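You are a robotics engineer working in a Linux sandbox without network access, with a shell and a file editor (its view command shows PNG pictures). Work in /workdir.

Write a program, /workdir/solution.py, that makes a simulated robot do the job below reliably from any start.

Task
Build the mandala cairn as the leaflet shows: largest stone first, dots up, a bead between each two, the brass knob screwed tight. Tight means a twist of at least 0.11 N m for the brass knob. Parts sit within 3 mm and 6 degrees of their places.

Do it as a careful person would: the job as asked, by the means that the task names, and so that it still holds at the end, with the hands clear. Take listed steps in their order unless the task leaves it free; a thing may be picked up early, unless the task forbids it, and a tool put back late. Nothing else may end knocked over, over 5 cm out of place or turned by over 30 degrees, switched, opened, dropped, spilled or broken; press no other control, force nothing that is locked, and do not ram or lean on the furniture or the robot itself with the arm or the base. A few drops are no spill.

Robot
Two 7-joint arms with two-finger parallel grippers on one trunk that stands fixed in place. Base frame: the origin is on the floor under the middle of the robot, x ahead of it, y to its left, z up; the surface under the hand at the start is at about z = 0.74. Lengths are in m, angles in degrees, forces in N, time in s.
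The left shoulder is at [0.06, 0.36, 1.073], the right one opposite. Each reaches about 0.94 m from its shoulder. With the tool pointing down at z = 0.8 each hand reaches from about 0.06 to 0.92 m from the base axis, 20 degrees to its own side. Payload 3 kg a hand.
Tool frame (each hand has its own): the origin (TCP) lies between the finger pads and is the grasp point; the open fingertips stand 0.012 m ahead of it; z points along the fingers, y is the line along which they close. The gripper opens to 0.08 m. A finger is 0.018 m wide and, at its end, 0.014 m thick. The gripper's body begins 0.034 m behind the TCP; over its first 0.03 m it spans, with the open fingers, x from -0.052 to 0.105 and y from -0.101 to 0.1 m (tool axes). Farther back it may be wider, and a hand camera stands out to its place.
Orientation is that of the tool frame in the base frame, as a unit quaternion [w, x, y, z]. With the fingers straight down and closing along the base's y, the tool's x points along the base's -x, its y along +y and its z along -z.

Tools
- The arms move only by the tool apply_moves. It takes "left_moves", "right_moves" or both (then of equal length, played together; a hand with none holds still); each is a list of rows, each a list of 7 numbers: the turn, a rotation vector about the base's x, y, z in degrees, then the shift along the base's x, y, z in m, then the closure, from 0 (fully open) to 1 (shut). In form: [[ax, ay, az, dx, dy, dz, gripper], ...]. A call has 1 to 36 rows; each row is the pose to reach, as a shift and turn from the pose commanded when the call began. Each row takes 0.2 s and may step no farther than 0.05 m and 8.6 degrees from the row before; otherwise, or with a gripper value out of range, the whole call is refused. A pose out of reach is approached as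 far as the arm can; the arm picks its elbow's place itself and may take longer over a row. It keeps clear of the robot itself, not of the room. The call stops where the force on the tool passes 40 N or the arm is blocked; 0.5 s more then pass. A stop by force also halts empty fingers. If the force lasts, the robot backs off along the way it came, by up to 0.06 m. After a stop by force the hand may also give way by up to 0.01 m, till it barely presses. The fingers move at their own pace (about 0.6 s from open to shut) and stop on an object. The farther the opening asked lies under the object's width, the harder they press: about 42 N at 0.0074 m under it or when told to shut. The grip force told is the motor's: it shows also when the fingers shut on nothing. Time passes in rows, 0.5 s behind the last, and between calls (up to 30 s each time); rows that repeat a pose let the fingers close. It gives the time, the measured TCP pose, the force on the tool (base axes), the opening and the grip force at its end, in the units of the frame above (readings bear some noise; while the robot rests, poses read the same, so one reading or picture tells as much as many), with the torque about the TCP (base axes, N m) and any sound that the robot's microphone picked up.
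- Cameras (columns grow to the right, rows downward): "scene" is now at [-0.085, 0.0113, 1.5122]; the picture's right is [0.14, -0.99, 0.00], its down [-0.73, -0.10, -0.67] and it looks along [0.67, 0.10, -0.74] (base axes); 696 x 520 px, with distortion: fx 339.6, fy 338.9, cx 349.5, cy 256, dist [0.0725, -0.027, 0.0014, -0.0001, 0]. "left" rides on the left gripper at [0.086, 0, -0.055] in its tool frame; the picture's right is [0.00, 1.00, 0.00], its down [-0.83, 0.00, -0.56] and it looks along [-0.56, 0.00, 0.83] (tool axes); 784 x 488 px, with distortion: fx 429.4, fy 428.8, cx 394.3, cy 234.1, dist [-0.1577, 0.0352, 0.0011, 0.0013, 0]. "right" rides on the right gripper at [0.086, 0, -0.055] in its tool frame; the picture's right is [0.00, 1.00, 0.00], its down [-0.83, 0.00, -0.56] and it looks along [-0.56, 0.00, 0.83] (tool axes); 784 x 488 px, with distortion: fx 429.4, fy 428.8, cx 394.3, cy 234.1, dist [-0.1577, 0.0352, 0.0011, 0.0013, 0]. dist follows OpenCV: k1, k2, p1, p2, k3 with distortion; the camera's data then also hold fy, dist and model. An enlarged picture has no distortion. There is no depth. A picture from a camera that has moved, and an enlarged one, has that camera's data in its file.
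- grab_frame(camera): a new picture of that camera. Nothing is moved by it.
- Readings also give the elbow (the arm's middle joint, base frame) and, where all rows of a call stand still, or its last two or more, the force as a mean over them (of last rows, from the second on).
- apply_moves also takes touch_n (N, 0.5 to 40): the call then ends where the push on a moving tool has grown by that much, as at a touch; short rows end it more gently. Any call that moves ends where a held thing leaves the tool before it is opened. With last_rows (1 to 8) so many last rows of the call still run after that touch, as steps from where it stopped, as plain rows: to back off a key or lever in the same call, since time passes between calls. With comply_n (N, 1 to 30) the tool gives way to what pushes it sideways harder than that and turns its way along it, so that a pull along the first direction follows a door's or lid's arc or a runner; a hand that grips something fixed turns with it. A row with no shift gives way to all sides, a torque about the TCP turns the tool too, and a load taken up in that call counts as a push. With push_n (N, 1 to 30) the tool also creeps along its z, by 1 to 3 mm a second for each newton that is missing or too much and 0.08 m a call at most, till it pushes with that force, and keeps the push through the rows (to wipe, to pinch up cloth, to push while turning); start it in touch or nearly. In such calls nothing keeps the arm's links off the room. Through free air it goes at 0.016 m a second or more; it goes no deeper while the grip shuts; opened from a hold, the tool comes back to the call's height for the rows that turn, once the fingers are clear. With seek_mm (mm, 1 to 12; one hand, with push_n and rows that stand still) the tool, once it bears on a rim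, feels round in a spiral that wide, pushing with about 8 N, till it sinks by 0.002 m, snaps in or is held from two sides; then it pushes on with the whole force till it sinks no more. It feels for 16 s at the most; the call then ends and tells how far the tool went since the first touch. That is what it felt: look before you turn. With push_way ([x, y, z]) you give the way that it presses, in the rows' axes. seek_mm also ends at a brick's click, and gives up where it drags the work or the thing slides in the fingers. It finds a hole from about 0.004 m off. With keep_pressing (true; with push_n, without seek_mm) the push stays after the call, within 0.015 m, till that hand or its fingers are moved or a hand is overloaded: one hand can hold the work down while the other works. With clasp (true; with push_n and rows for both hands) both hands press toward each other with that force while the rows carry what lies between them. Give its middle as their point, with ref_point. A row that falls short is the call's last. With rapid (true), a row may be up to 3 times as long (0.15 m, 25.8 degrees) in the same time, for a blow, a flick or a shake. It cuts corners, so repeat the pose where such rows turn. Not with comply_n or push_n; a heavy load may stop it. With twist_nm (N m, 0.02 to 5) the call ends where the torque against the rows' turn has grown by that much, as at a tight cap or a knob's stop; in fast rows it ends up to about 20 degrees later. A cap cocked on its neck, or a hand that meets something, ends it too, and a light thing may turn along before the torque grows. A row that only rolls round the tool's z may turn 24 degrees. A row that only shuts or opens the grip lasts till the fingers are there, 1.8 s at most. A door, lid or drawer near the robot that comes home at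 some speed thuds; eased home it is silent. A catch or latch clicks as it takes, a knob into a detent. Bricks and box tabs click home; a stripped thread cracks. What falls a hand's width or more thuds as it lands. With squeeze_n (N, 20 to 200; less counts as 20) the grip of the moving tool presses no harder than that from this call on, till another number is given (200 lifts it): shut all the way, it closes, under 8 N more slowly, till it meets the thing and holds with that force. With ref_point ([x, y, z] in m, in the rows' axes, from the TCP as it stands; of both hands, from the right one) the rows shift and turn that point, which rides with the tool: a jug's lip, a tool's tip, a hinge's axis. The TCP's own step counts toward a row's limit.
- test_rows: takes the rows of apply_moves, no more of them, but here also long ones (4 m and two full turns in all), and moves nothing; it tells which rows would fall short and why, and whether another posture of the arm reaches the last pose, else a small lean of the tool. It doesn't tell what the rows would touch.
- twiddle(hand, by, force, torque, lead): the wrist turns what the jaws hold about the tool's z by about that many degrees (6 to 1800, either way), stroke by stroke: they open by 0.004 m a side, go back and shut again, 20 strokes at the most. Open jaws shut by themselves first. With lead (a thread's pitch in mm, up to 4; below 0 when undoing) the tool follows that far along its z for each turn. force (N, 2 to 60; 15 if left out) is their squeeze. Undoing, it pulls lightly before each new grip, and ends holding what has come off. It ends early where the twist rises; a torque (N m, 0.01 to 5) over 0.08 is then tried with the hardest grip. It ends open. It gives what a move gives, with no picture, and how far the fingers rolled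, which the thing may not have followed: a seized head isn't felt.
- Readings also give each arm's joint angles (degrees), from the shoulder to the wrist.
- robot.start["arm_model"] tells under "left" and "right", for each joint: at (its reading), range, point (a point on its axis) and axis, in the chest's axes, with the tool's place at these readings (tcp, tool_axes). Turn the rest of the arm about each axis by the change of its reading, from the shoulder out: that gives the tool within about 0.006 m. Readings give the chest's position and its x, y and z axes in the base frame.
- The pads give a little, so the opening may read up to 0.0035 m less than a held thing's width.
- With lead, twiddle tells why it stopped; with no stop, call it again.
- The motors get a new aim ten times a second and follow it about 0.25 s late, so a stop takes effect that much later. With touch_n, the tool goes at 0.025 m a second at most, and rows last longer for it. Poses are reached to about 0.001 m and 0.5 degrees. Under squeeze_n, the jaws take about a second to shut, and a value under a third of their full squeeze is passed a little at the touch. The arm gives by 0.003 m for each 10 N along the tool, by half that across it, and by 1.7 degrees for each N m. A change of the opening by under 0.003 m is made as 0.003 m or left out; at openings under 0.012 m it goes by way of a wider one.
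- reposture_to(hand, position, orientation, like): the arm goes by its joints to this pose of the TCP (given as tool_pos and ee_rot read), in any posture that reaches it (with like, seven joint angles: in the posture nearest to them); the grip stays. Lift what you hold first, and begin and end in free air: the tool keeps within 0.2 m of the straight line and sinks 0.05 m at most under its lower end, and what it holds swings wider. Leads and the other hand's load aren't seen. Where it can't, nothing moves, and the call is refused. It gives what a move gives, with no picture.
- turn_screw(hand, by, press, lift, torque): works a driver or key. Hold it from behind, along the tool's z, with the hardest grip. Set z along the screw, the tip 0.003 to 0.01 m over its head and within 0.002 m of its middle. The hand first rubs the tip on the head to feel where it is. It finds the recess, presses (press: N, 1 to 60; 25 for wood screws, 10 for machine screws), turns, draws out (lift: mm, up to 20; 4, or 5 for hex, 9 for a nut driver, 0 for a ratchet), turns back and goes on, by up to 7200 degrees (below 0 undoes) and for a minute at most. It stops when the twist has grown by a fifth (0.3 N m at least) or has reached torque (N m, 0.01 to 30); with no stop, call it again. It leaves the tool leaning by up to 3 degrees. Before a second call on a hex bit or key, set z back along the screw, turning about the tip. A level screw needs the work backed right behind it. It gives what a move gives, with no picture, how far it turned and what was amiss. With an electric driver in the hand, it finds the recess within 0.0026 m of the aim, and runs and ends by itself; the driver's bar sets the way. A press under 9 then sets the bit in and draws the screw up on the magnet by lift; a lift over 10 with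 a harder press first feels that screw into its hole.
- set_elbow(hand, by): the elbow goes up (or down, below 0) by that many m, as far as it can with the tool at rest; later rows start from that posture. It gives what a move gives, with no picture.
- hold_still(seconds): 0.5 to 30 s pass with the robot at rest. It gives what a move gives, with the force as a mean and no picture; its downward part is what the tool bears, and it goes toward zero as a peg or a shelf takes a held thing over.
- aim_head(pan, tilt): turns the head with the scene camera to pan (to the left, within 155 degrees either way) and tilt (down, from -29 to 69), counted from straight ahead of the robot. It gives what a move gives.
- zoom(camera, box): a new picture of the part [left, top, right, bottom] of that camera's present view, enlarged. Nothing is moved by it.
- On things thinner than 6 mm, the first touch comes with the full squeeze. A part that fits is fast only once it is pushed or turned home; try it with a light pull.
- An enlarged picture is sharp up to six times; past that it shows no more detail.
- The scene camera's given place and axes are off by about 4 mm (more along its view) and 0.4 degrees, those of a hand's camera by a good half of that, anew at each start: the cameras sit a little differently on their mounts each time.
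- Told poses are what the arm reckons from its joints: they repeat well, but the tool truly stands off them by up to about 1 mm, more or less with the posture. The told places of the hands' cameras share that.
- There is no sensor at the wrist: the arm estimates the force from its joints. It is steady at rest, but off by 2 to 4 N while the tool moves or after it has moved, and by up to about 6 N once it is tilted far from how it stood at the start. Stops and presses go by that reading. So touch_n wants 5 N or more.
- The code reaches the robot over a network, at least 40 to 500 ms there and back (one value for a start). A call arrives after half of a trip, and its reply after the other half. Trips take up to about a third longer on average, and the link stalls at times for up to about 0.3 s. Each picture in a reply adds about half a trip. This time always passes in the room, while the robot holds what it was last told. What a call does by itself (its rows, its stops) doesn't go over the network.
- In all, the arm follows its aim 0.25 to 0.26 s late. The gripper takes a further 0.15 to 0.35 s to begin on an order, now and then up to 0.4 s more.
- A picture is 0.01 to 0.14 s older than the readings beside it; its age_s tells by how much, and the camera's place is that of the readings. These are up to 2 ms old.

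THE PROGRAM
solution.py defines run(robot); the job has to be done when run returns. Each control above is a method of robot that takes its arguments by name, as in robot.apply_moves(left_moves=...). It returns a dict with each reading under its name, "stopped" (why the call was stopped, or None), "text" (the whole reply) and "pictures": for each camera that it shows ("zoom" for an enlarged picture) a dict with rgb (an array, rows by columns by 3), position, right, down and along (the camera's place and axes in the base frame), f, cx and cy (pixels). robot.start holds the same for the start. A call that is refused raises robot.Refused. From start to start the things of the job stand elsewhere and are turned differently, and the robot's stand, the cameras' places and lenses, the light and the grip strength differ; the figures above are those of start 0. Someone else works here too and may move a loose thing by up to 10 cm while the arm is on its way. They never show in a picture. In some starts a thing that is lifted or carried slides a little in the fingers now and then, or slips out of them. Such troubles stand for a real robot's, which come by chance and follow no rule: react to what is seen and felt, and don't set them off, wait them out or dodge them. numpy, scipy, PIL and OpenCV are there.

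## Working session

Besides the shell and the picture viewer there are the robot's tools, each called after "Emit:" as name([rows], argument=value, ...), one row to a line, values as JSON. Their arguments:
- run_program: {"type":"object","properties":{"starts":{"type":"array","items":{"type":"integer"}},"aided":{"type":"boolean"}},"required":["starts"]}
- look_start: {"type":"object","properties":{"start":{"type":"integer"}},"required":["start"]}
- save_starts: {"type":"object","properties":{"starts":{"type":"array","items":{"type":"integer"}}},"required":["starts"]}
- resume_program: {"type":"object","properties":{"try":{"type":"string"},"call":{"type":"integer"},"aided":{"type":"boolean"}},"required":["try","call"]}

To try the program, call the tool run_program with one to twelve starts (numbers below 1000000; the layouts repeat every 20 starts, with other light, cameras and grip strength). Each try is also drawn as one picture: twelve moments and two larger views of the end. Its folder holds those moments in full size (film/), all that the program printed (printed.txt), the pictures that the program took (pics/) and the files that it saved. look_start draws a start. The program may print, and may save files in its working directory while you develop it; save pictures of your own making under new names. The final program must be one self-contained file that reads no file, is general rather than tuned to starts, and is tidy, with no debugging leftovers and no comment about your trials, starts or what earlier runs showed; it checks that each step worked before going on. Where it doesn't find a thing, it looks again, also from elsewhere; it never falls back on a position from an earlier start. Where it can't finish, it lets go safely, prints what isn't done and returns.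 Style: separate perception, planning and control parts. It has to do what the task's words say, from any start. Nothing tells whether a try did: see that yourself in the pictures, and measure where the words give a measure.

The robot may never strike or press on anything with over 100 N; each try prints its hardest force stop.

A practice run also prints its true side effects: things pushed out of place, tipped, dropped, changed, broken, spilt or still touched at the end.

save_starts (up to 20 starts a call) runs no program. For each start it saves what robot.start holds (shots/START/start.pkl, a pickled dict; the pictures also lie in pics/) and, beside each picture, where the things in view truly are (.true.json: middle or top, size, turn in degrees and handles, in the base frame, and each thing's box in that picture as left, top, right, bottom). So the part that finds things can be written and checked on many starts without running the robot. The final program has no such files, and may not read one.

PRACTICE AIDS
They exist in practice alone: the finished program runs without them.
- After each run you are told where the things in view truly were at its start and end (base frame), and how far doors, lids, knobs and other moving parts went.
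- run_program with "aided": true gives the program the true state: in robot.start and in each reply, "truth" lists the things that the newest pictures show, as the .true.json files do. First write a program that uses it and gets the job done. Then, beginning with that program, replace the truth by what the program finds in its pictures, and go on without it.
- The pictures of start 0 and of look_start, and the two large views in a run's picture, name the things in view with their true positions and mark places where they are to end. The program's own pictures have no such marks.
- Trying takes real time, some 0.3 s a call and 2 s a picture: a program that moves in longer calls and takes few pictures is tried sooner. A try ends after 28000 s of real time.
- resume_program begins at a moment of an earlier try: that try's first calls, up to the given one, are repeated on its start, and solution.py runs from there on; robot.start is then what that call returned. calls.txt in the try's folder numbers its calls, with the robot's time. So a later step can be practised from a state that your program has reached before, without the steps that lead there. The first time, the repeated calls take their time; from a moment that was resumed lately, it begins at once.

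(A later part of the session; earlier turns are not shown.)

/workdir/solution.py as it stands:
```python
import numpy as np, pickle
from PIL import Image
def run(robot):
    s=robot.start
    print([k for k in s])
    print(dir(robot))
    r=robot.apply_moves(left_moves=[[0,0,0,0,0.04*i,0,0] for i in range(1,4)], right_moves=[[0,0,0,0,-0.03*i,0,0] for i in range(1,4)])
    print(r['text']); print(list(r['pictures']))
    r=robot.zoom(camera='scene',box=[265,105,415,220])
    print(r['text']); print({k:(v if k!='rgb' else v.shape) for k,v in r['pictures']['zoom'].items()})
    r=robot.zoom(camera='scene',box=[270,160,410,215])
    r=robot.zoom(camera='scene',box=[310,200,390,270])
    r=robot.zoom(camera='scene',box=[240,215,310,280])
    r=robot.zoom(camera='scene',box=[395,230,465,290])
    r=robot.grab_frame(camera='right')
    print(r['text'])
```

Emit:
run_program(starts=[0], aided=true)

```text
start 0: the program ran to its end; ended at 3 s after 7 calls; force stops 0; side effects: none; picture: runs/003_start0/film.png
truly, at the start (base frame, m): drilled blue stone middle [0.544, 0.307, 0.759], turned 136.0 degrees; wooden bead middle [0.653, 0.299, 0.756], turned -90.0 degrees; drilled teal stone middle [0.643, -0.171, 0.758], turned 10.0 degrees; wooden bead middle [0.633, -0.079, 0.756], turned -136.0 degrees; drilled purple stone middle [0.643, 0.389, 0.758], turned 5.0 degrees; wooden bead middle [0.543, 0.389, 0.756], turned -90.0 degrees; drilled red stone middle [0.553, -0.081, 0.757], turned -10.0 degrees; brass knob middle [0.543, -0.171, 0.762], turned -90.0 degrees; cairn foot middle [0.613, 0.109, 0.827], turned -90.0 degrees; cairn work board middle [0.593, 0.109, 0.744], turned -90.0 degrees
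truly, at the end (base frame, m): drilled blue stone middle [0.544, 0.307, 0.759], turned 136.0 degrees; wooden bead middle [0.653, 0.299, 0.756], turned -90.0 degrees; drilled teal stone middle [0.643, -0.171, 0.758], turned 10.0 degrees; wooden bead middle [0.633, -0.079, 0.756], turned -136.0 degrees; drilled purple stone middle [0.643, 0.389, 0.758], turned 5.0 degrees; wooden bead middle [0.543, 0.389, 0.756], turned -90.0 degrees; drilled red stone middle [0.553, -0.081, 0.757], turned -10.0 degrees; brass knob middle [0.543, -0.171, 0.762], turned -90.0 degrees; cairn foot middle [0.613, 0.109, 0.827], turned -90.0 degrees; cairn work board middle [0.593, 0.109, 0.744], turned -90.0 degrees
['stopped', 'text', 'time', 'left_tool_pos', 'left_ee_rot', 'left_wrist_force', 'left_wrist_torque', 'left_finger_gap', 'left_gripper_force', 'left_joint angles', 'left_elbow', 'right_tool_pos', 'right_ee_rot', 'right_wrist_force', 'right_wrist_torque', 'right_finger_gap', 'right_gripper_force', 'right_joint angles', 'right_elbow', 'chest position', 'chest axes', 'head pan, tilt', 'truth', 'pictures', 'arm_model']
['Refused', '__class__', '__delattr__', '__dict__', '__dir__', '__doc__', '__eq__', '__firstlineno__', '__format__', '__ge__', '__getattr__', '__getattribute__', '__getstate__', '__gt__', '__hash__', '__init__', '__init_subclass__', '__le__', '__lt__', '__module__', '__ne__', '__new__', '__reduce__', '__reduce_ex__', '__repr__', '__setattr__', '__sizeof__', '__static_attributes__', '__str__', '__subclasshook__', '__weakref__', '_answer', '_n', 'start']
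time: 1.4
left_tool_pos: [0.4637, 0.4193, 1.0977]
left_ee_rot: [-0.001, 0.0, 1.0, -0.001]
left_wrist_force: [0.2, -0.8, 0.3]
left_wrist_torque: [0.14, 0.2, 0.12]
left_finger_gap: 0.0802
left_gripper_force: 0.0
left_joint angles: [-2.4, -25.8, -5.4, 140.8, -2.5, 64.9, -6.2]
left_elbow: [-0.004, 0.3649, 1.393]
right_tool_pos: [0.5063, -0.2245, 1.0277]
right_ee_rot: [0.0, -0.001, 1.0, 0.0]
right_wrist_force: [-2.2, -1.0, -1.6]
right_wrist_torque: [0.08, -0.24, 0.04]
right_finger_gap: 0.0802
right_gripper_force: 0.0
right_joint angles: [17.0, -10.9, -0.1, 137.7, 0.0, 53.1, 16.8]
right_elbow: [0.081, -0.354, 1.399]
left joints allow a turn about the tool's z of: [250.0, -180.0]
right joints allow a turn about the tool's z of: [100.0, -230.0]
chest position: [0.0, 0.0001, 1.0731]
chest axes: [[1.0, 0.0, 0.0], [0.0, 1.0, 0.0], [0.0, 0.0, 1.0]]
head pan, tilt: [8.1, 47.8]
[]
4.55 times; it has an f, cx and cy of its own
{'position': array([-0.0849,  0.0113,  1.5122]), 'right': array([ 0.1414, -0.99  ,  0.    ]), 'down': array([-0.7331, -0.1047, -0.672 ]), 'along': array([ 0.6652,  0.095 , -0.7406]), 'f': 1544.4, 'cx': 390.5, 'cy': 680.5, 'age_s': 0.038, 'rgb': (517, 696, 3)}
taken
```

```bash
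cd /workdir; ls -R runs/003_start0; cat runs/003_start0/calls.txt
```

```text
runs/003_start0:
calls.txt
film
film.png
pics
printed.txt
solution.py

runs/003_start0/film:
00_0s.png
01_0s.png
02_0s.png
03_0s.png
04_0s.png
05_0s.png
06_3s.png
07_3s.png
08_3s.png
09_3s.png
10_3s.png
11_3s.png

runs/003_start0/pics:
000_left.json
000_left.png
000_right.json
000_right.png
000_scene.json
000_scene.png
002_zoom.json
002_zoom.png
003_zoom.json
003_zoom.png
004_zoom.json
004_zoom.png
005_zoom.json
005_zoom.png
006_zoom.json
006_zoom.png
007_right.json
007_right.png
1 1.4 s apply_moves
2 1.6 s zoom
3 2.0 s zoom
4 2.3 s zoom
5 2.6 s zoom
6 2.9 s zoom
7 3.2 s grab_frame
```

View /workdir/runs/003_start0/film.png

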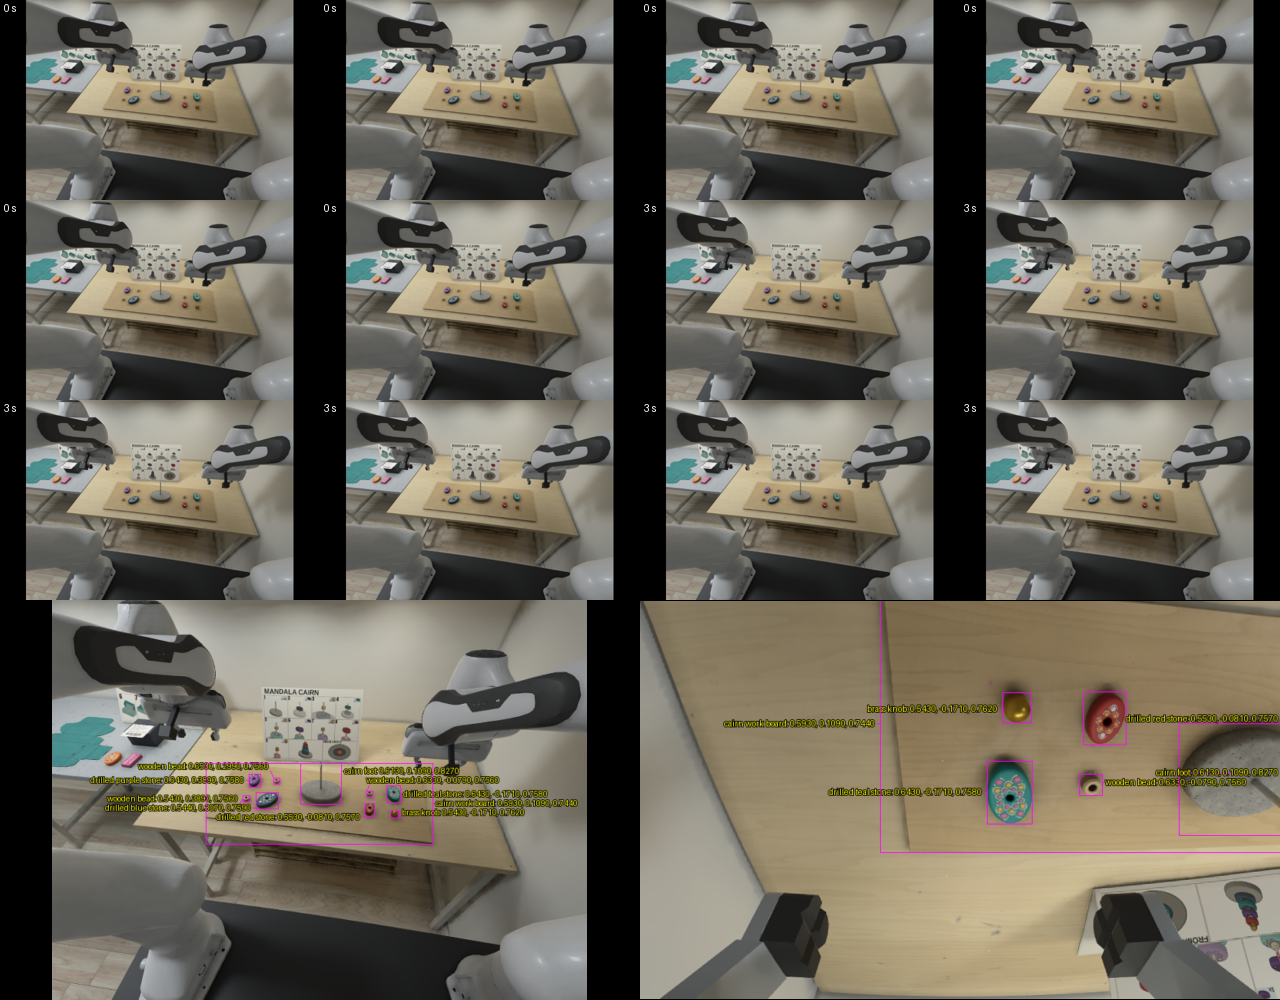

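View /workdir/runs/003_start0/pics/002_zoom.png

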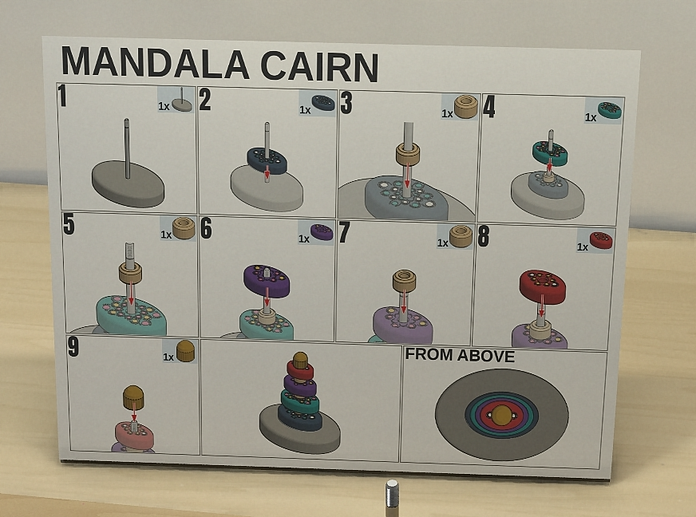

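View /workdir/runs/003_start0/pics/004_zoom.png

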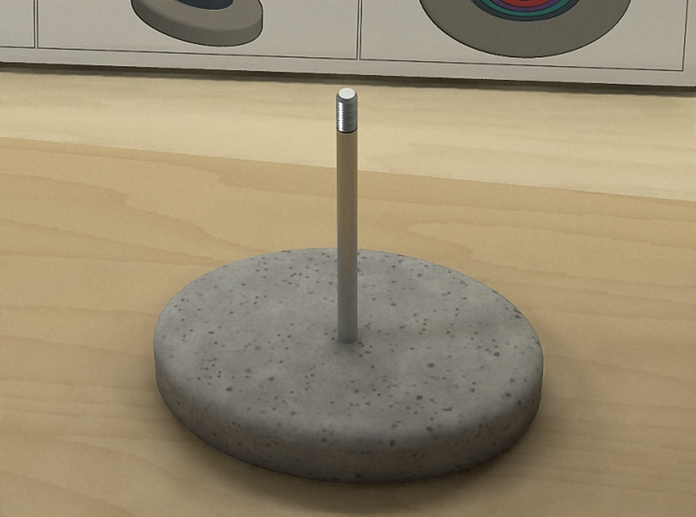

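View /workdir/runs/003_start0/pics/005_zoom.png

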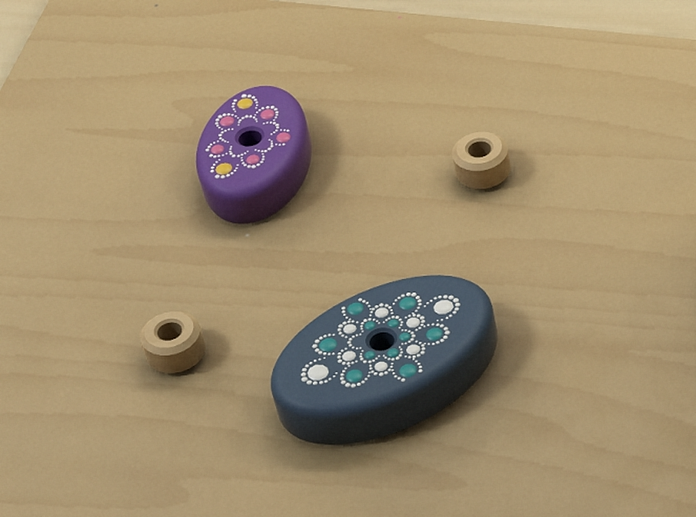

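View /workdir/runs/003_start0/pics/006_zoom.png

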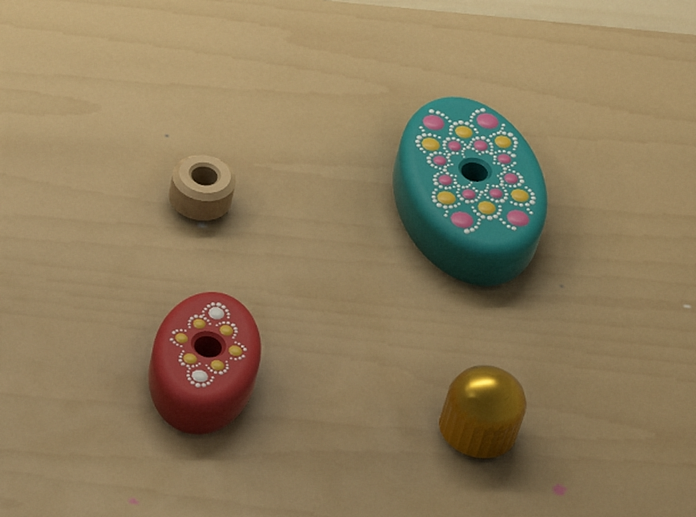

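```bash
mkdir -p /workdir/dev; cd /workdir; cat > dev/lib.py <<'E'
import numpy as np, pickle, cv2
from scipy.spatial.transform import Rotation as Rot
DOWN=np.array([[-1,0,0],[0,1,0],[0,0,-1.]])
def Rz(a): return Rot.from_euler('z',a,degrees=True).as_matrix()
def Ry(a): return Rot.from_euler('y',a,degrees=True).as_matrix()
def Rx(a): return Rot.from_euler('x',a,degrees=True).as_matrix()
class B:
    def __init__(s,robot):
        s.r=robot; s.last=robot.start; s.g={'left':0.,'right':0.}; s.n=0
        for h in s.g:
            if robot.start[h+'_gripper_force']>5: s.g[h]=1.
    def pose(s,h):
        q=s.last[h+'_ee_rot']
        return np.array(s.last[h+'_tool_pos']), Rot.from_quat([q[1],q[2],q[3],q[0]]).as_matrix()
    def call(s,name,**k):
        r=getattr(s.r,name)(**k)
        if 'left_tool_pos' in r: s.last=r
        return r
    def go(s,h,p=None,R=None,g=None,step=0.04,rstep=8,hold=1,**k):
        p0,R0=s.pose(h)
        p=p0 if p is None else np.array(p,float); R=R0 if R is None else R
        if g is not None: s.g[h]=g
        rv=Rot.from_matrix(R@R0.T).as_rotvec(degrees=True); d=p-p0
        n=int(max(1,np.ceil(np.linalg.norm(d)/step),np.ceil(np.linalg.norm(rv)/rstep)))
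        rows=[[*(rv*i/n),*(d*i/n),s.g[h]] for i in range(1,n+1)]
        rows+=[rows[-1]]*hold
        return s.call('apply_moves',**{h+'_moves':[[float(x) for x in r] for r in rows[:36]]},**k)
    def rel(s,h,d=(0,0,0),rv=(0,0,0),n=1,g=None,hold=0,**k):
        if g is not None: s.g[h]=g
        rows=[[*(np.array(rv)*i/n),*(np.array(d)*i/n),s.g[h]] for i in range(1,n+1)]
        rows+=[rows[-1]]*hold
        return s.call('apply_moves',**{h+'_moves':[[float(x) for x in r] for r in rows[:36]]},**k)
    def show(s,h,tag=''):
        r=s.last
        extra=[l for l in r['text'].split('\n') if not l.startswith(('left_','right_','chest','head pan','time','left joints','right joints','truth'))]
        print(tag,r['time'],r[h+'_tool_pos'],r[h+'_ee_rot'],'F',r[h+'_wrist_force'],'T',r[h+'_wrist_torque'],'gap',r[h+'_finger_gap'],r[h+'_gripper_force'],r['stopped'],extra)
    def pic(s,c,box=None,tag=''):
        r=s.r.grab_frame(camera=c) if box is None else s.r.zoom(camera=c,box=[int(b) for b in box])
        p=list(r['pictures'].values())[0]
        s.truth=r.get('truth')
        pickle.dump(dict(p=p,last={k:v for k,v in s.last.items() if k!='pictures'},truth=r.get('truth')),open(f'p{s.n:03d}_{tag}.pkl','wb')); s.n+=1
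        return p
def proj(p,X):
    X=np.atleast_2d(X)-p['position']
    x=X@p['right']/(X@p['along']); y=X@p['down']/(X@p['along'])
    if 'dist' in p:
        k1,k2,p1,p2,k3=p['dist']; r2=x*x+y*y; f=1+k1*r2+k2*r2**2+k3*r2**3
        x,y=x*f+2*p1*x*y+p2*(r2+2*x*x), y*f+p1*(r2+2*y*y)+2*p2*x*y
    return np.c_[p['f']*x+p['cx'],p.get('fy',p['f'])*y+p['cy']]
def truth_of(r):
    t=r['truth']
    return t['things'] if isinstance(t,dict) and 'things' in t else t
E
cat dev/lib.py > solution.py; cat >> solution.py <<'E'
def run(robot):
    b=B(robot)
    print(robot.start['truth'])
    b.go('left',[0.5,0.2,1.1]); b.show('left')
    # right hand seen from its side by the left camera
    b.go('right',[0.5,-0.1,1.1],DOWN); b.show('right')
    r=b.call('aim_head',pan=0,tilt=35)
    sc=b.pic('scene')
    for yaw in (0,90):
        b.go('right',[0.45,-0.05,1.15],Rz(yaw)@DOWN); b.show('right')
        u=proj(sc,b.pose('right')[0]+[0,0,0.06])[0]
        b.pic('scene',[u[0]-100,u[1]-75,u[0]+100,u[1]+75])
    b.go('right',[0.55,-0.08,1.15],DOWN)
    # left camera looks along -y
    R=Rx(-56)@Rz(-90)@DOWN
    b.go('left',[0.55,0.25,1.12],Rz(-90)@DOWN); b.show('left')
    b.go('left',[0.55,0.25,1.25],R); b.show('left')
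    p=b.pic('left'); print(p['position'],p['along'])
E
```

```text
(no output)
```

Emit:
run_program(starts=[0], aided=true)

```text
start 0: the program ran to its end; ended at 20 s after 12 calls; force stops 0; side effects: none; picture: runs/004_start0/film.png
truly, at the start (base frame, m): drilled blue stone middle [0.544, 0.307, 0.759], turned 136.0 degrees; wooden bead middle [0.653, 0.299, 0.756], turned -90.0 degrees; drilled teal stone middle [0.643, -0.171, 0.758], turned 10.0 degrees; wooden bead middle [0.633, -0.079, 0.756], turned -136.0 degrees; drilled purple stone middle [0.643, 0.389, 0.758], turned 5.0 degrees; wooden bead middle [0.543, 0.389, 0.756], turned -90.0 degrees; drilled red stone middle [0.553, -0.081, 0.757], turned -10.0 degrees; brass knob middle [0.543, -0.171, 0.762], turned -90.0 degrees; cairn foot middle [0.613, 0.109, 0.827], turned -90.0 degrees; cairn work board middle [0.593, 0.109, 0.744], turned -90.0 degrees
truly, at the end (base frame, m): drilled blue stone middle [0.544, 0.307, 0.759], turned 136.0 degrees; wooden bead middle [0.653, 0.299, 0.756], turned -90.0 degrees; drilled teal stone middle [0.643, -0.171, 0.758], turned 10.0 degrees; wooden bead middle [0.633, -0.079, 0.756], turned -136.0 degrees; drilled purple stone middle [0.643, 0.389, 0.758], turned 5.0 degrees; wooden bead middle [0.543, 0.389, 0.756], turned -90.0 degrees; drilled red stone middle [0.553, -0.081, 0.757], turned -10.0 degrees; brass knob middle [0.543, -0.171, 0.762], turned -90.0 degrees; cairn foot middle [0.613, 0.109, 0.827], turned -90.0 degrees; cairn work board middle [0.593, 0.109, 0.744], turned -90.0 degrees
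[{'name': 'drilled blue stone', 'centre': [0.544, 0.307, 0.759], 'size': [0.088, 0.056, 0.02], 'yaw': 136.0, 'tilt': 0, 'foot_top_z': [0.749, 0.769]}, {'name': 'wooden bead', 'centre': [0.653, 0.299, 0.756], 'size': [0.022, 0.022, 0.014], 'yaw': -90.0, 'tilt': 0, 'foot_top_z': [0.749, 0.763]}, {'name': 'drilled teal stone', 'centre': [0.643, -0.171, 0.758], 'size': [0.076, 0.049, 0.019], 'yaw': 10.0, 'tilt': 0, 'foot_top_z': [0.749, 0.768]}, {'name': 'wooden bead', 'centre': [0.633, -0.079, 0.756], 'size': [0.022, 0.022, 0.014], 'yaw': -136.0, 'tilt': 0, 'foot_top_z': [0.749, 0.763]}, {'name': 'drilled purple stone', 'centre': [0.643, 0.389, 0.758], 'size': [0.064, 0.042, 0.018], 'yaw': 5.0, 'tilt': 0, 'foot_top_z': [0.749, 0.767]}, {'name': 'wooden bead', 'centre': [0.543, 0.389, 0.756], 'size': [0.022, 0.022, 0.014], 'yaw': -90.0, 'tilt': 0, 'foot_top_z': [0.749, 0.763]}, {'name': 'drilled red stone', 'centre': [0.553, -0.081, 0.757], 'size': [0.052, 0.035, 0.017], 'yaw': -10.0, 'tilt': 0, 'foot_top_z': [0.749, 0.766]}, {'name': 'brass knob', 'centre': [0.543, -0.171, 0.762], 'size': [0.025, 0.025, 0.026], 'yaw': -90.0, 'tilt': 0, 'foot_top_z': [0.749, 0.774]}, {'name': 'cairn foot', 'centre': [0.613, 0.109, 0.827], 'size': [0.16, 0.11, 0.157], 'yaw': -90.0, 'tilt': 0, 'foot_top_z': [0.749, 0.906]}, {'name': 'cairn work board', 'centre': [0.593, 0.109, 0.744], 'size': [0.8, 0.3, 0.009], 'yaw': -90.0, 'tilt': 0, 'foot_top_z': [0.74, 0.749]}]
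 1.5 [0.4998, 0.1995, 1.1] [-0.001, 0.0, 1.0, 0.001] F [-0.2, -0.4, 0.2] T [-0.02, 0.09, 0.11] gap 0.0802 0.0 None []
 3.0 [0.5, -0.0998, 1.1] [0.0, -0.001, 1.0, 0.0] F [-2.7, 0.2, 1.0] T [-0.04, -0.23, -0.01] gap 0.0802 0.1 None []
 6.2 [0.4496, -0.0501, 1.1505] [0.0, -0.001, 1.0, 0.0] F [-1.0, -1.2, -0.1] T [0.26, -0.06, -0.03] gap 0.0802 0.0 None []
 9.9 [0.4503, -0.0496, 1.1497] [-0.001, -0.706, 0.708, 0.0] F [-2.2, 0.1, 0.5] T [0.02, -0.23, -0.02] gap 0.0802 0.0 None []
 16.8 [0.5506, 0.2503, 1.1194] [0.0, 0.706, 0.708, -0.001] F [0.9, -1.2, -0.3] T [0.05, 0.06, -0.03] gap 0.0802 0.0 None []
 19.1 [0.5496, 0.2506, 1.251] [0.332, 0.626, 0.624, -0.329] F [-0.9, 0.6, 1.2] T [-0.01, -0.26, 0.15] gap 0.0802 0.1 None []
[0.5496 0.3443 1.211 ] [-2.0e-04 -1.0e+00 -1.2e-03]
```

```bash
cd /workdir; ls runs/004_start0 runs/004_start0/pics; python3 -c "
import cv2,glob,numpy as np
fs=sorted(glob.glob('runs/004_start0/pics/*.png'))[-3:]
ims=[cv2.imread(f) for f in fs]
m=np.zeros((1040,1400,3),np.uint8)
m[:ims[0].shape[0],:ims[0].shape[1]]=ims[0];m[:ims[1].shape[0],700:700+ims[1].shape[1]]=ims[1];m[520:520+ims[2].shape[0],:ims[2].shape[1]]=ims[2]
cv2.imwrite('pics/a.png',m)"
```

```text
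runs/004_start0:
calls.txt
film
film.png
p000_.pkl
p001_.pkl
p002_.pkl
p003_.pkl
pics
printed.txt
solution.py

runs/004_start0/pics:
000_left.json
000_left.png
000_right.json
000_right.png
000_scene.json
000_scene.png
004_scene.json
004_scene.png
006_zoom.json
006_zoom.png
009_zoom.json
009_zoom.png
014_left.json
014_left.png
```

View /workdir/pics/a.png

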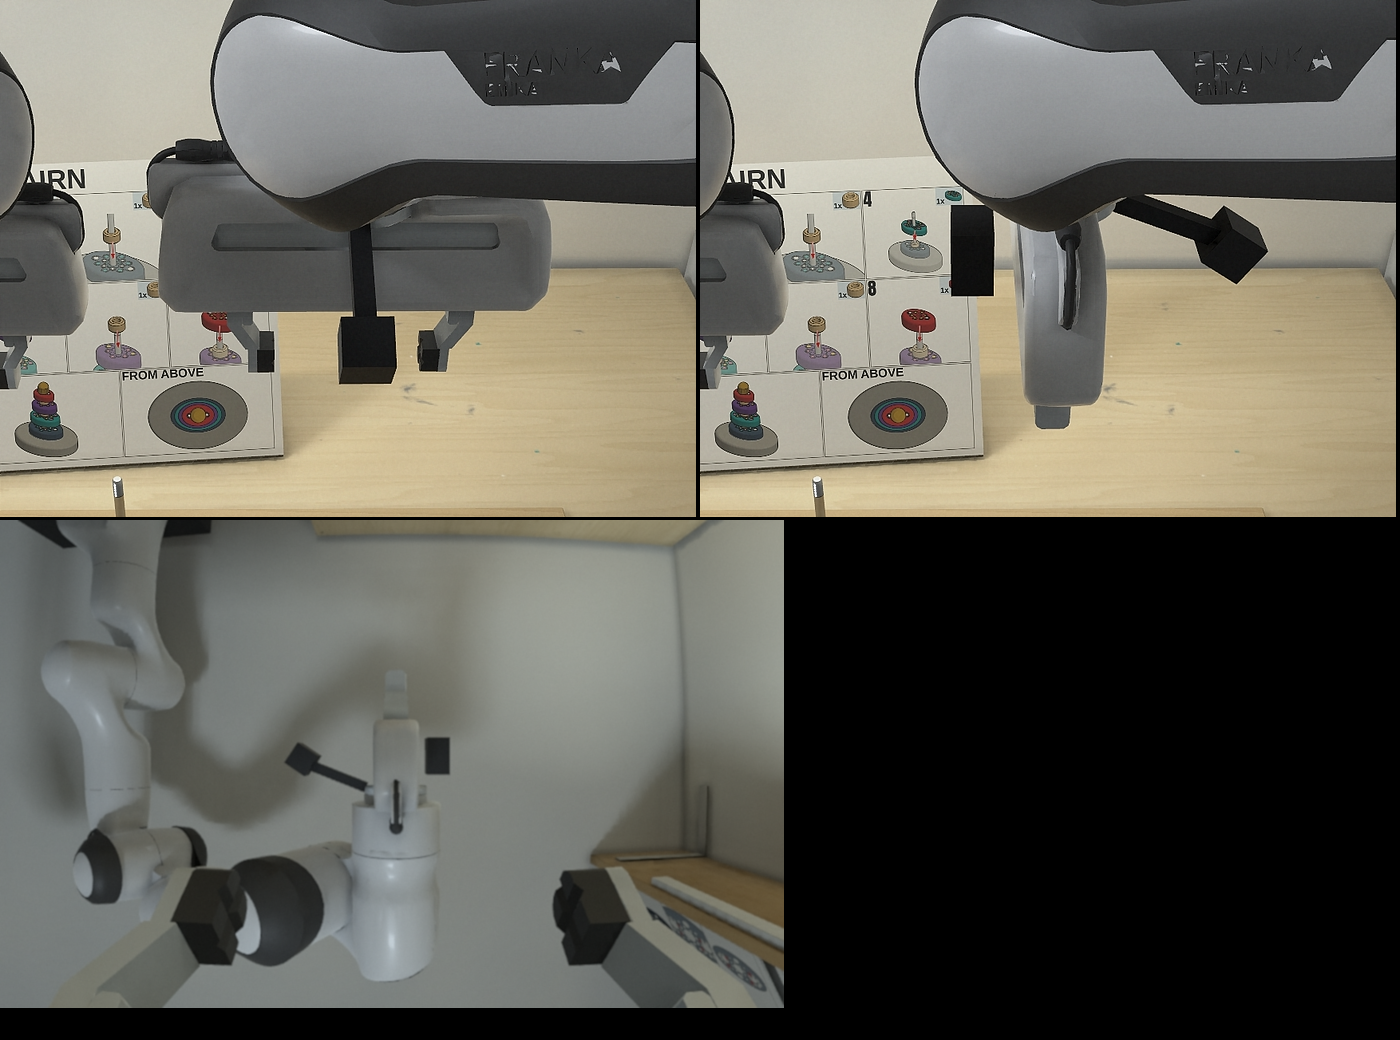

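```bash
cd /workdir; cat dev/lib.py > solution.py; cat >> solution.py <<'E'
def find(T,n): return [t for t in T if n in t['name']]
def zoomat(b,h,X,half,tag):
    p=b.cam[h]; 
    pos,R=b.pose(h)
    c=dict(p); c['position']=pos+R@b.off[h][0]
    for k,v in zip(('right','down','along'),b.off[h][1]): c[k]=R@v
    u=proj(c,X)[0]
    return b.pic(h,[u[0]-half,u[1]-half*488/784,u[0]+half,u[1]+half*488/784],tag)
def run(robot):
    b=B(robot); T=robot.start['truth']
    b.cam=robot.start['pictures']; b.off={}
    for h in ('left','right'):
        pos,R=b.pose(h); p=b.cam[h]
        b.off[h]=(R.T@(p['position']-pos),[R.T@p[k] for k in ('right','down','along')])
        print(b.off[h])
    foot=np.array(find(T,'foot')[0]['centre']); tip=np.array([*foot[:2],0.906])
    b.go('right',[0.5,-0.25,1.05])
    h='left'
    s=find(T,'blue')[0]; c=np.array(s['centre']); yaw=(s['yaw']+90)%180-90
    R=Rz(yaw)@DOWN
    b.go(h,[c[0],c[1],0.95],R)
    b.go(h,[c[0],c[1],0.85],R); b.pic(h,tag='above'); zoomat(b,h,c+[0,0,.01],120,'abovez')
    b.go(h,[c[0],c[1],0.769],R,step=0.02); b.show(h,'down'); b.pic(h,tag='at')
    b.rel(h,g=1,hold=4,squeeze_n=40); b.show(h,'grip')
    b.go(h,[c[0],c[1],0.95],R); b.show(h,'lift'); b.pic(h,tag='held')
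    R=Rz(-90)@DOWN
    b.go(h,[tip[0],tip[1]+0.05,0.95],R); b.show(h,'near'); b.pic(h,tag='near')
    b.go(h,[tip[0],tip[1],0.935],R); b.go(h,[tip[0],tip[1],0.935],R); b.show(h,'over'); b.pic(h,tag='over')
    sc=robot.start['pictures']['scene']; u=proj(sc,tip)[0]
    b.pic('scene',[u[0]-50,u[1]-30,u[0]+50,u[1]+50],'sc')
    b.rel(h,[0,0,-0.035],n=10,touch_n=8); b.show(h,'in'); b.pic(h,tag='in')
    b.rel(h,[0,0,-0.04],n=10,touch_n=8); b.show(h,'in2'); b.pic(h,tag='in2')
    b.pic('scene',[u[0]-50,u[1]-30,u[0]+50,u[1]+50],'sc')
    b.rel(h,[0,0,0.003],n=1)
    b.rel(h,g=0.2,hold=4); b.show(h,'open'); b.pic(h,tag='open')
    b.rel(h,[0,0,0.08],n=3); b.show(h,'up'); b.pic(h,tag='up')
    print(b.truth)
    zoomat(b,h,tip,65,'tip')
    b.pic('scene',[u[0]-50,u[1]-20,u[0]+50,u[1]+60],'sc')
E
cat > dev/mont.py <<'E'
import cv2,glob,sys,numpy as np,os
out=sys.argv[1]; cols=int(sys.argv[2]); W=int(sys.argv[3]); fs=sys.argv[4:]
ims=[]
for f in fs:
    im=cv2.imread(f); H=int(W*0.66)
    s=min(W/im.shape[1],H/im.shape[0]); im=cv2.resize(im,None,fx=s,fy=s,interpolation=cv2.INTER_AREA)
    c=np.zeros((H,W,3),np.uint8); c[:im.shape[0],:im.shape[1]]=im[:H,:W]
    cv2.putText(c,os.path.basename(f)[:-4],(3,14),0,0.5,(0,255,255),1); ims.append(c)
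while len(ims)%cols: ims.append(np.zeros_like(ims[0]))
cv2.imwrite(out,np.vstack([np.hstack(ims[i:i+cols]) for i in range(0,len(ims),cols)]))
E
```

```text
(no output)
```

Emit:
run_program(starts=[0], aided=true)

```text
start 0: the program ran to its end; ended at 30 s after 28 calls; force stops 0; side effects: none; picture: runs/005_start0/film.png
truly, at the start (base frame, m): drilled blue stone middle [0.544, 0.307, 0.759], turned 136.0 degrees; wooden bead middle [0.653, 0.299, 0.756], turned -90.0 degrees; drilled teal stone middle [0.643, -0.171, 0.758], turned 10.0 degrees; wooden bead middle [0.633, -0.079, 0.756], turned -136.0 degrees; drilled purple stone middle [0.643, 0.389, 0.758], turned 5.0 degrees; wooden bead middle [0.543, 0.389, 0.756], turned -90.0 degrees; drilled red stone middle [0.553, -0.081, 0.757], turned -10.0 degrees; brass knob middle [0.543, -0.171, 0.762], turned -90.0 degrees; cairn foot middle [0.613, 0.109, 0.827], turned -90.0 degrees; cairn work board middle [0.593, 0.109, 0.744], turned -90.0 degrees
truly, at the end (base frame, m): drilled blue stone middle [0.613, 0.11, 0.787], turned 86.0 degrees; wooden bead middle [0.653, 0.299, 0.756], turned -90.0 degrees; drilled teal stone middle [0.643, -0.171, 0.758], turned 10.0 degrees; wooden bead middle [0.633, -0.079, 0.756], turned -136.0 degrees; drilled purple stone middle [0.643, 0.389, 0.758], turned 5.0 degrees; wooden bead middle [0.543, 0.389, 0.756], turned -90.0 degrees; drilled red stone middle [0.553, -0.081, 0.757], turned -10.0 degrees; brass knob middle [0.543, -0.171, 0.762], turned -90.0 degrees; cairn foot middle [0.613, 0.109, 0.827], turned -90.0 degrees; cairn work board middle [0.593, 0.109, 0.744], turned -90.0 degrees; cairn leaflet middle [0.903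, 0.19, 0.873], turned -85.0 degrees
, -0.9, -1.4] T [0.03, -0.02, 0.08] gap 0.0551 40.5 None []
in 20.9 [0.6124, 0.1093, 0.9005] [0.001, 0.706, 0.708, -0.001] F [-1.0, -1.4, -0.5] T [0.18, -0.13, 0.08] gap 0.0551 40.3 None []
in2 23.9 [0.6131, 0.1089, 0.8713] [0.001, 0.706, 0.708, -0.001] F [-0.8, -0.7, 1.4] T [0.02, -0.14, 0.23] gap 0.0551 40.4 stopped in row 10 (left hand): the force on the tool changed by as much as was asked; the commanded pose now lies on the row's line, as far along as the tool got ["stopped in row 10 (left hand): the force on the tool changed by as much as was asked; the commanded pose now lies on the row's line, as far along as the tool got"]
open 27.7 [0.6128, 0.1098, 0.874] [0.001, 0.71, 0.705, -0.001] F [-0.3, -1.2, 0.8] T [0.13, -0.07, 0.16] gap 0.0642 0.0 None []
up 29.3 [0.6127, 0.11, 0.9536] [0.0, 0.71, 0.705, -0.001] F [-0.6, -0.3, -0.7] T [0.0, -0.04, -0.01] gap 0.0642 0.1 None []
[{'name': 'drilled blue stone', 'centre': [0.613, 0.11, 0.787], 'size': [0.088, 0.056, 0.02], 'yaw': 86.0, 'tilt': 0, 'foot_top_z': [0.777, 0.797]}, {'name': 'wooden bead', 'centre': [0.653, 0.299, 0.756], 'size': [0.022, 0.022, 0.014], 'yaw': -90.0, 'tilt': 0, 'foot_top_z': [0.749, 0.763]}, {'name': 'drilled teal stone', 'centre': [0.643, -0.171, 0.758], 'size': [0.076, 0.049, 0.019], 'yaw': 10.0, 'tilt': 0, 'foot_top_z': [0.749, 0.768]}, {'name': 'wooden bead', 'centre': [0.633, -0.079, 0.756], 'size': [0.022, 0.022, 0.014], 'yaw': -136.0, 'tilt': 0, 'foot_top_z': [0.749, 0.763]}, {'name': 'drilled purple stone', 'centre': [0.643, 0.389, 0.758], 'size': [0.064, 0.042, 0.018], 'yaw': 5.0, 'tilt': 0, 'foot_top_z': [0.749, 0.767]}, {'name': 'wooden bead', 'centre': [0.543, 0.389, 0.756], 'size': [0.022, 0.022, 0.014], 'yaw': -90.0, 'tilt': 0, 'foot_top_z': [0.749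, 0.763]}, {'name': 'drilled red stone', 'centre': [0.553, -0.081, 0.757], 'size': [0.052, 0.035, 0.017], 'yaw': -10.0, 'tilt': 0, 'foot_top_z': [0.749, 0.766]}, {'name': 'brass knob', 'centre': [0.543, -0.171, 0.762], 'size': [0.025, 0.025, 0.026], 'yaw': -90.0, 'tilt': 0, 'foot_top_z': [0.749, 0.774]}, {'name': 'cairn foot', 'centre': [0.613, 0.109, 0.827], 'size': [0.16, 0.11, 0.157], 'yaw': -90.0, 'tilt': 0, 'foot_top_z': [0.749, 0.906]}, {'name': 'cairn work board', 'centre': [0.593, 0.109, 0.744], 'size': [0.8, 0.3, 0.009], 'yaw': -90.0, 'tilt': 0, 'foot_top_z': [0.74, 0.749]}, {'name': 'cairn leaflet', 'centre': [0.903, 0.19, 0.873], 'size': [0.42, 0.193, 0.265], 'yaw': -85.0, 'tilt': 0, 'foot_top_z': [0.74, 1.005]}]
```

```bash
cd /workdir; head -c 2500 runs/005_start0/printed.txt; python3 dev/mont.py pics/a.png 3 600 $(ls runs/005_start0/pics/*.png | tail -n +4)
```

```text
(array([ 0.0858,  0.0007, -0.0542]), [array([-5.e-04,  1.e+00, -7.e-04]), array([-0.8267, -0.0009, -0.5627]), array([-5.627e-01,  3.000e-04,  8.267e-01])])
(array([ 8.56000288e-02,  7.12000288e-05, -5.48000000e-02]), [array([-9.0000020e-04,  1.0000002e+00,  0.0000000e+00]), array([-8.26400147e-01, -7.52800147e-04, -5.63200000e-01]), array([-5.63200474e-01, -3.26400474e-04,  8.26400000e-01])])
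down 7.8 [0.544, 0.3067, 0.7686] [0.0, 0.375, 0.927, 0.001] F [0.0, -1.2, -0.2] T [0.1, 0.03, 0.08] gap 0.0802 0.1 None []
grip 10.3 [0.544, 0.3068, 0.7687] [-0.001, 0.375, 0.927, 0.0] F [0.2, -1.2, -0.2] T [0.17, 0.04, 0.1] gap 0.0555 42.3 None []
lift 12.2 [0.5435, 0.3065, 0.9506] [-0.001, 0.375, 0.927, 0.0] F [0.4, -0.5, -1.8] T [0.1, -0.08, 0.09] gap 0.0555 41.9 None []
near 14.9 [0.6137, 0.1591, 0.9493] [0.002, 0.706, 0.708, 0.0] F [0.4, -0.1, -1.0] T [0.01, 0.11, 0.02] gap 0.0551 40.3 None []
over 17.6 [0.6127, 0.1098, 0.9351] [0.001, 0.706, 0.708, -0.001] F [0.2, -0.9, -1.4] T [0.03, -0.02, 0.08] gap 0.0551 40.5 None []
in 20.9 [0.6124, 0.1093, 0.9005] [0.001, 0.706, 0.708, -0.001] F [-1.0, -1.4, -0.5] T [0.18, -0.13, 0.08] gap 0.0551 40.3 None []
in2 23.9 [0.6131, 0.1089, 0.8713] [0.001, 0.706, 0.708, -0.001] F [-0.8, -0.7, 1.4] T [0.02, -0.14, 0.23] gap 0.0551 40.4 stopped in row 10 (left hand): the force on the tool changed by as much as was asked; the commanded pose now lies on the row's line, as far along as the tool got ["stopped in row 10 (left hand): the force on the tool changed by as much as was asked; the commanded pose now lies on the row's line, as far along as the tool got"]
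open 27.7 [0.6128, 0.1098, 0.874] [0.001, 0.71, 0.705, -0.001] F [-0.3, -1.2, 0.8] T [0.13, -0.07, 0.16] gap 0.0642 0.0 None []
up 29.3 [0.6127, 0.11, 0.9536] [0.0, 0.71, 0.705, -0.001] F [-0.6, -0.3, -0.7] T [0.0, -0.04, -0.01] gap 0.0642 0.1 None []
[{'name': 'drilled blue stone', 'centre': [0.613, 0.11, 0.787], 'size': [0.088, 0.056, 0.02], 'yaw': 86.0, 'tilt': 0, 'foot_top_z': [0.777, 0.797]}, {'name': 'wooden bead', 'centre': [0.653, 0.299, 0.756], 'size': [0.022, 0.022, 0.014], 'yaw': -90.0, 'tilt': 0, 'foot_top_z': [0.749, 0.763]}, {'name': 'drilled teal stone', 'centre': [0.643, -0.171, 0.758], 'size': [0.076, 0.049, 0.019], 'yaw': 10.0, 'tilt': 0, 'foot_top_z': [0.749, 0.768]}, {'name': 'wooden bead', 'centre': [0.633, -0.079, 0.756], 'size': [0.022, 0.022, 0.014], 'yaw': -136.0, 'tilt': 0, 'foot_top_z': [0.749, 0.763]}, {'name': 'drilled purple stone', 'centre': [0.6
```

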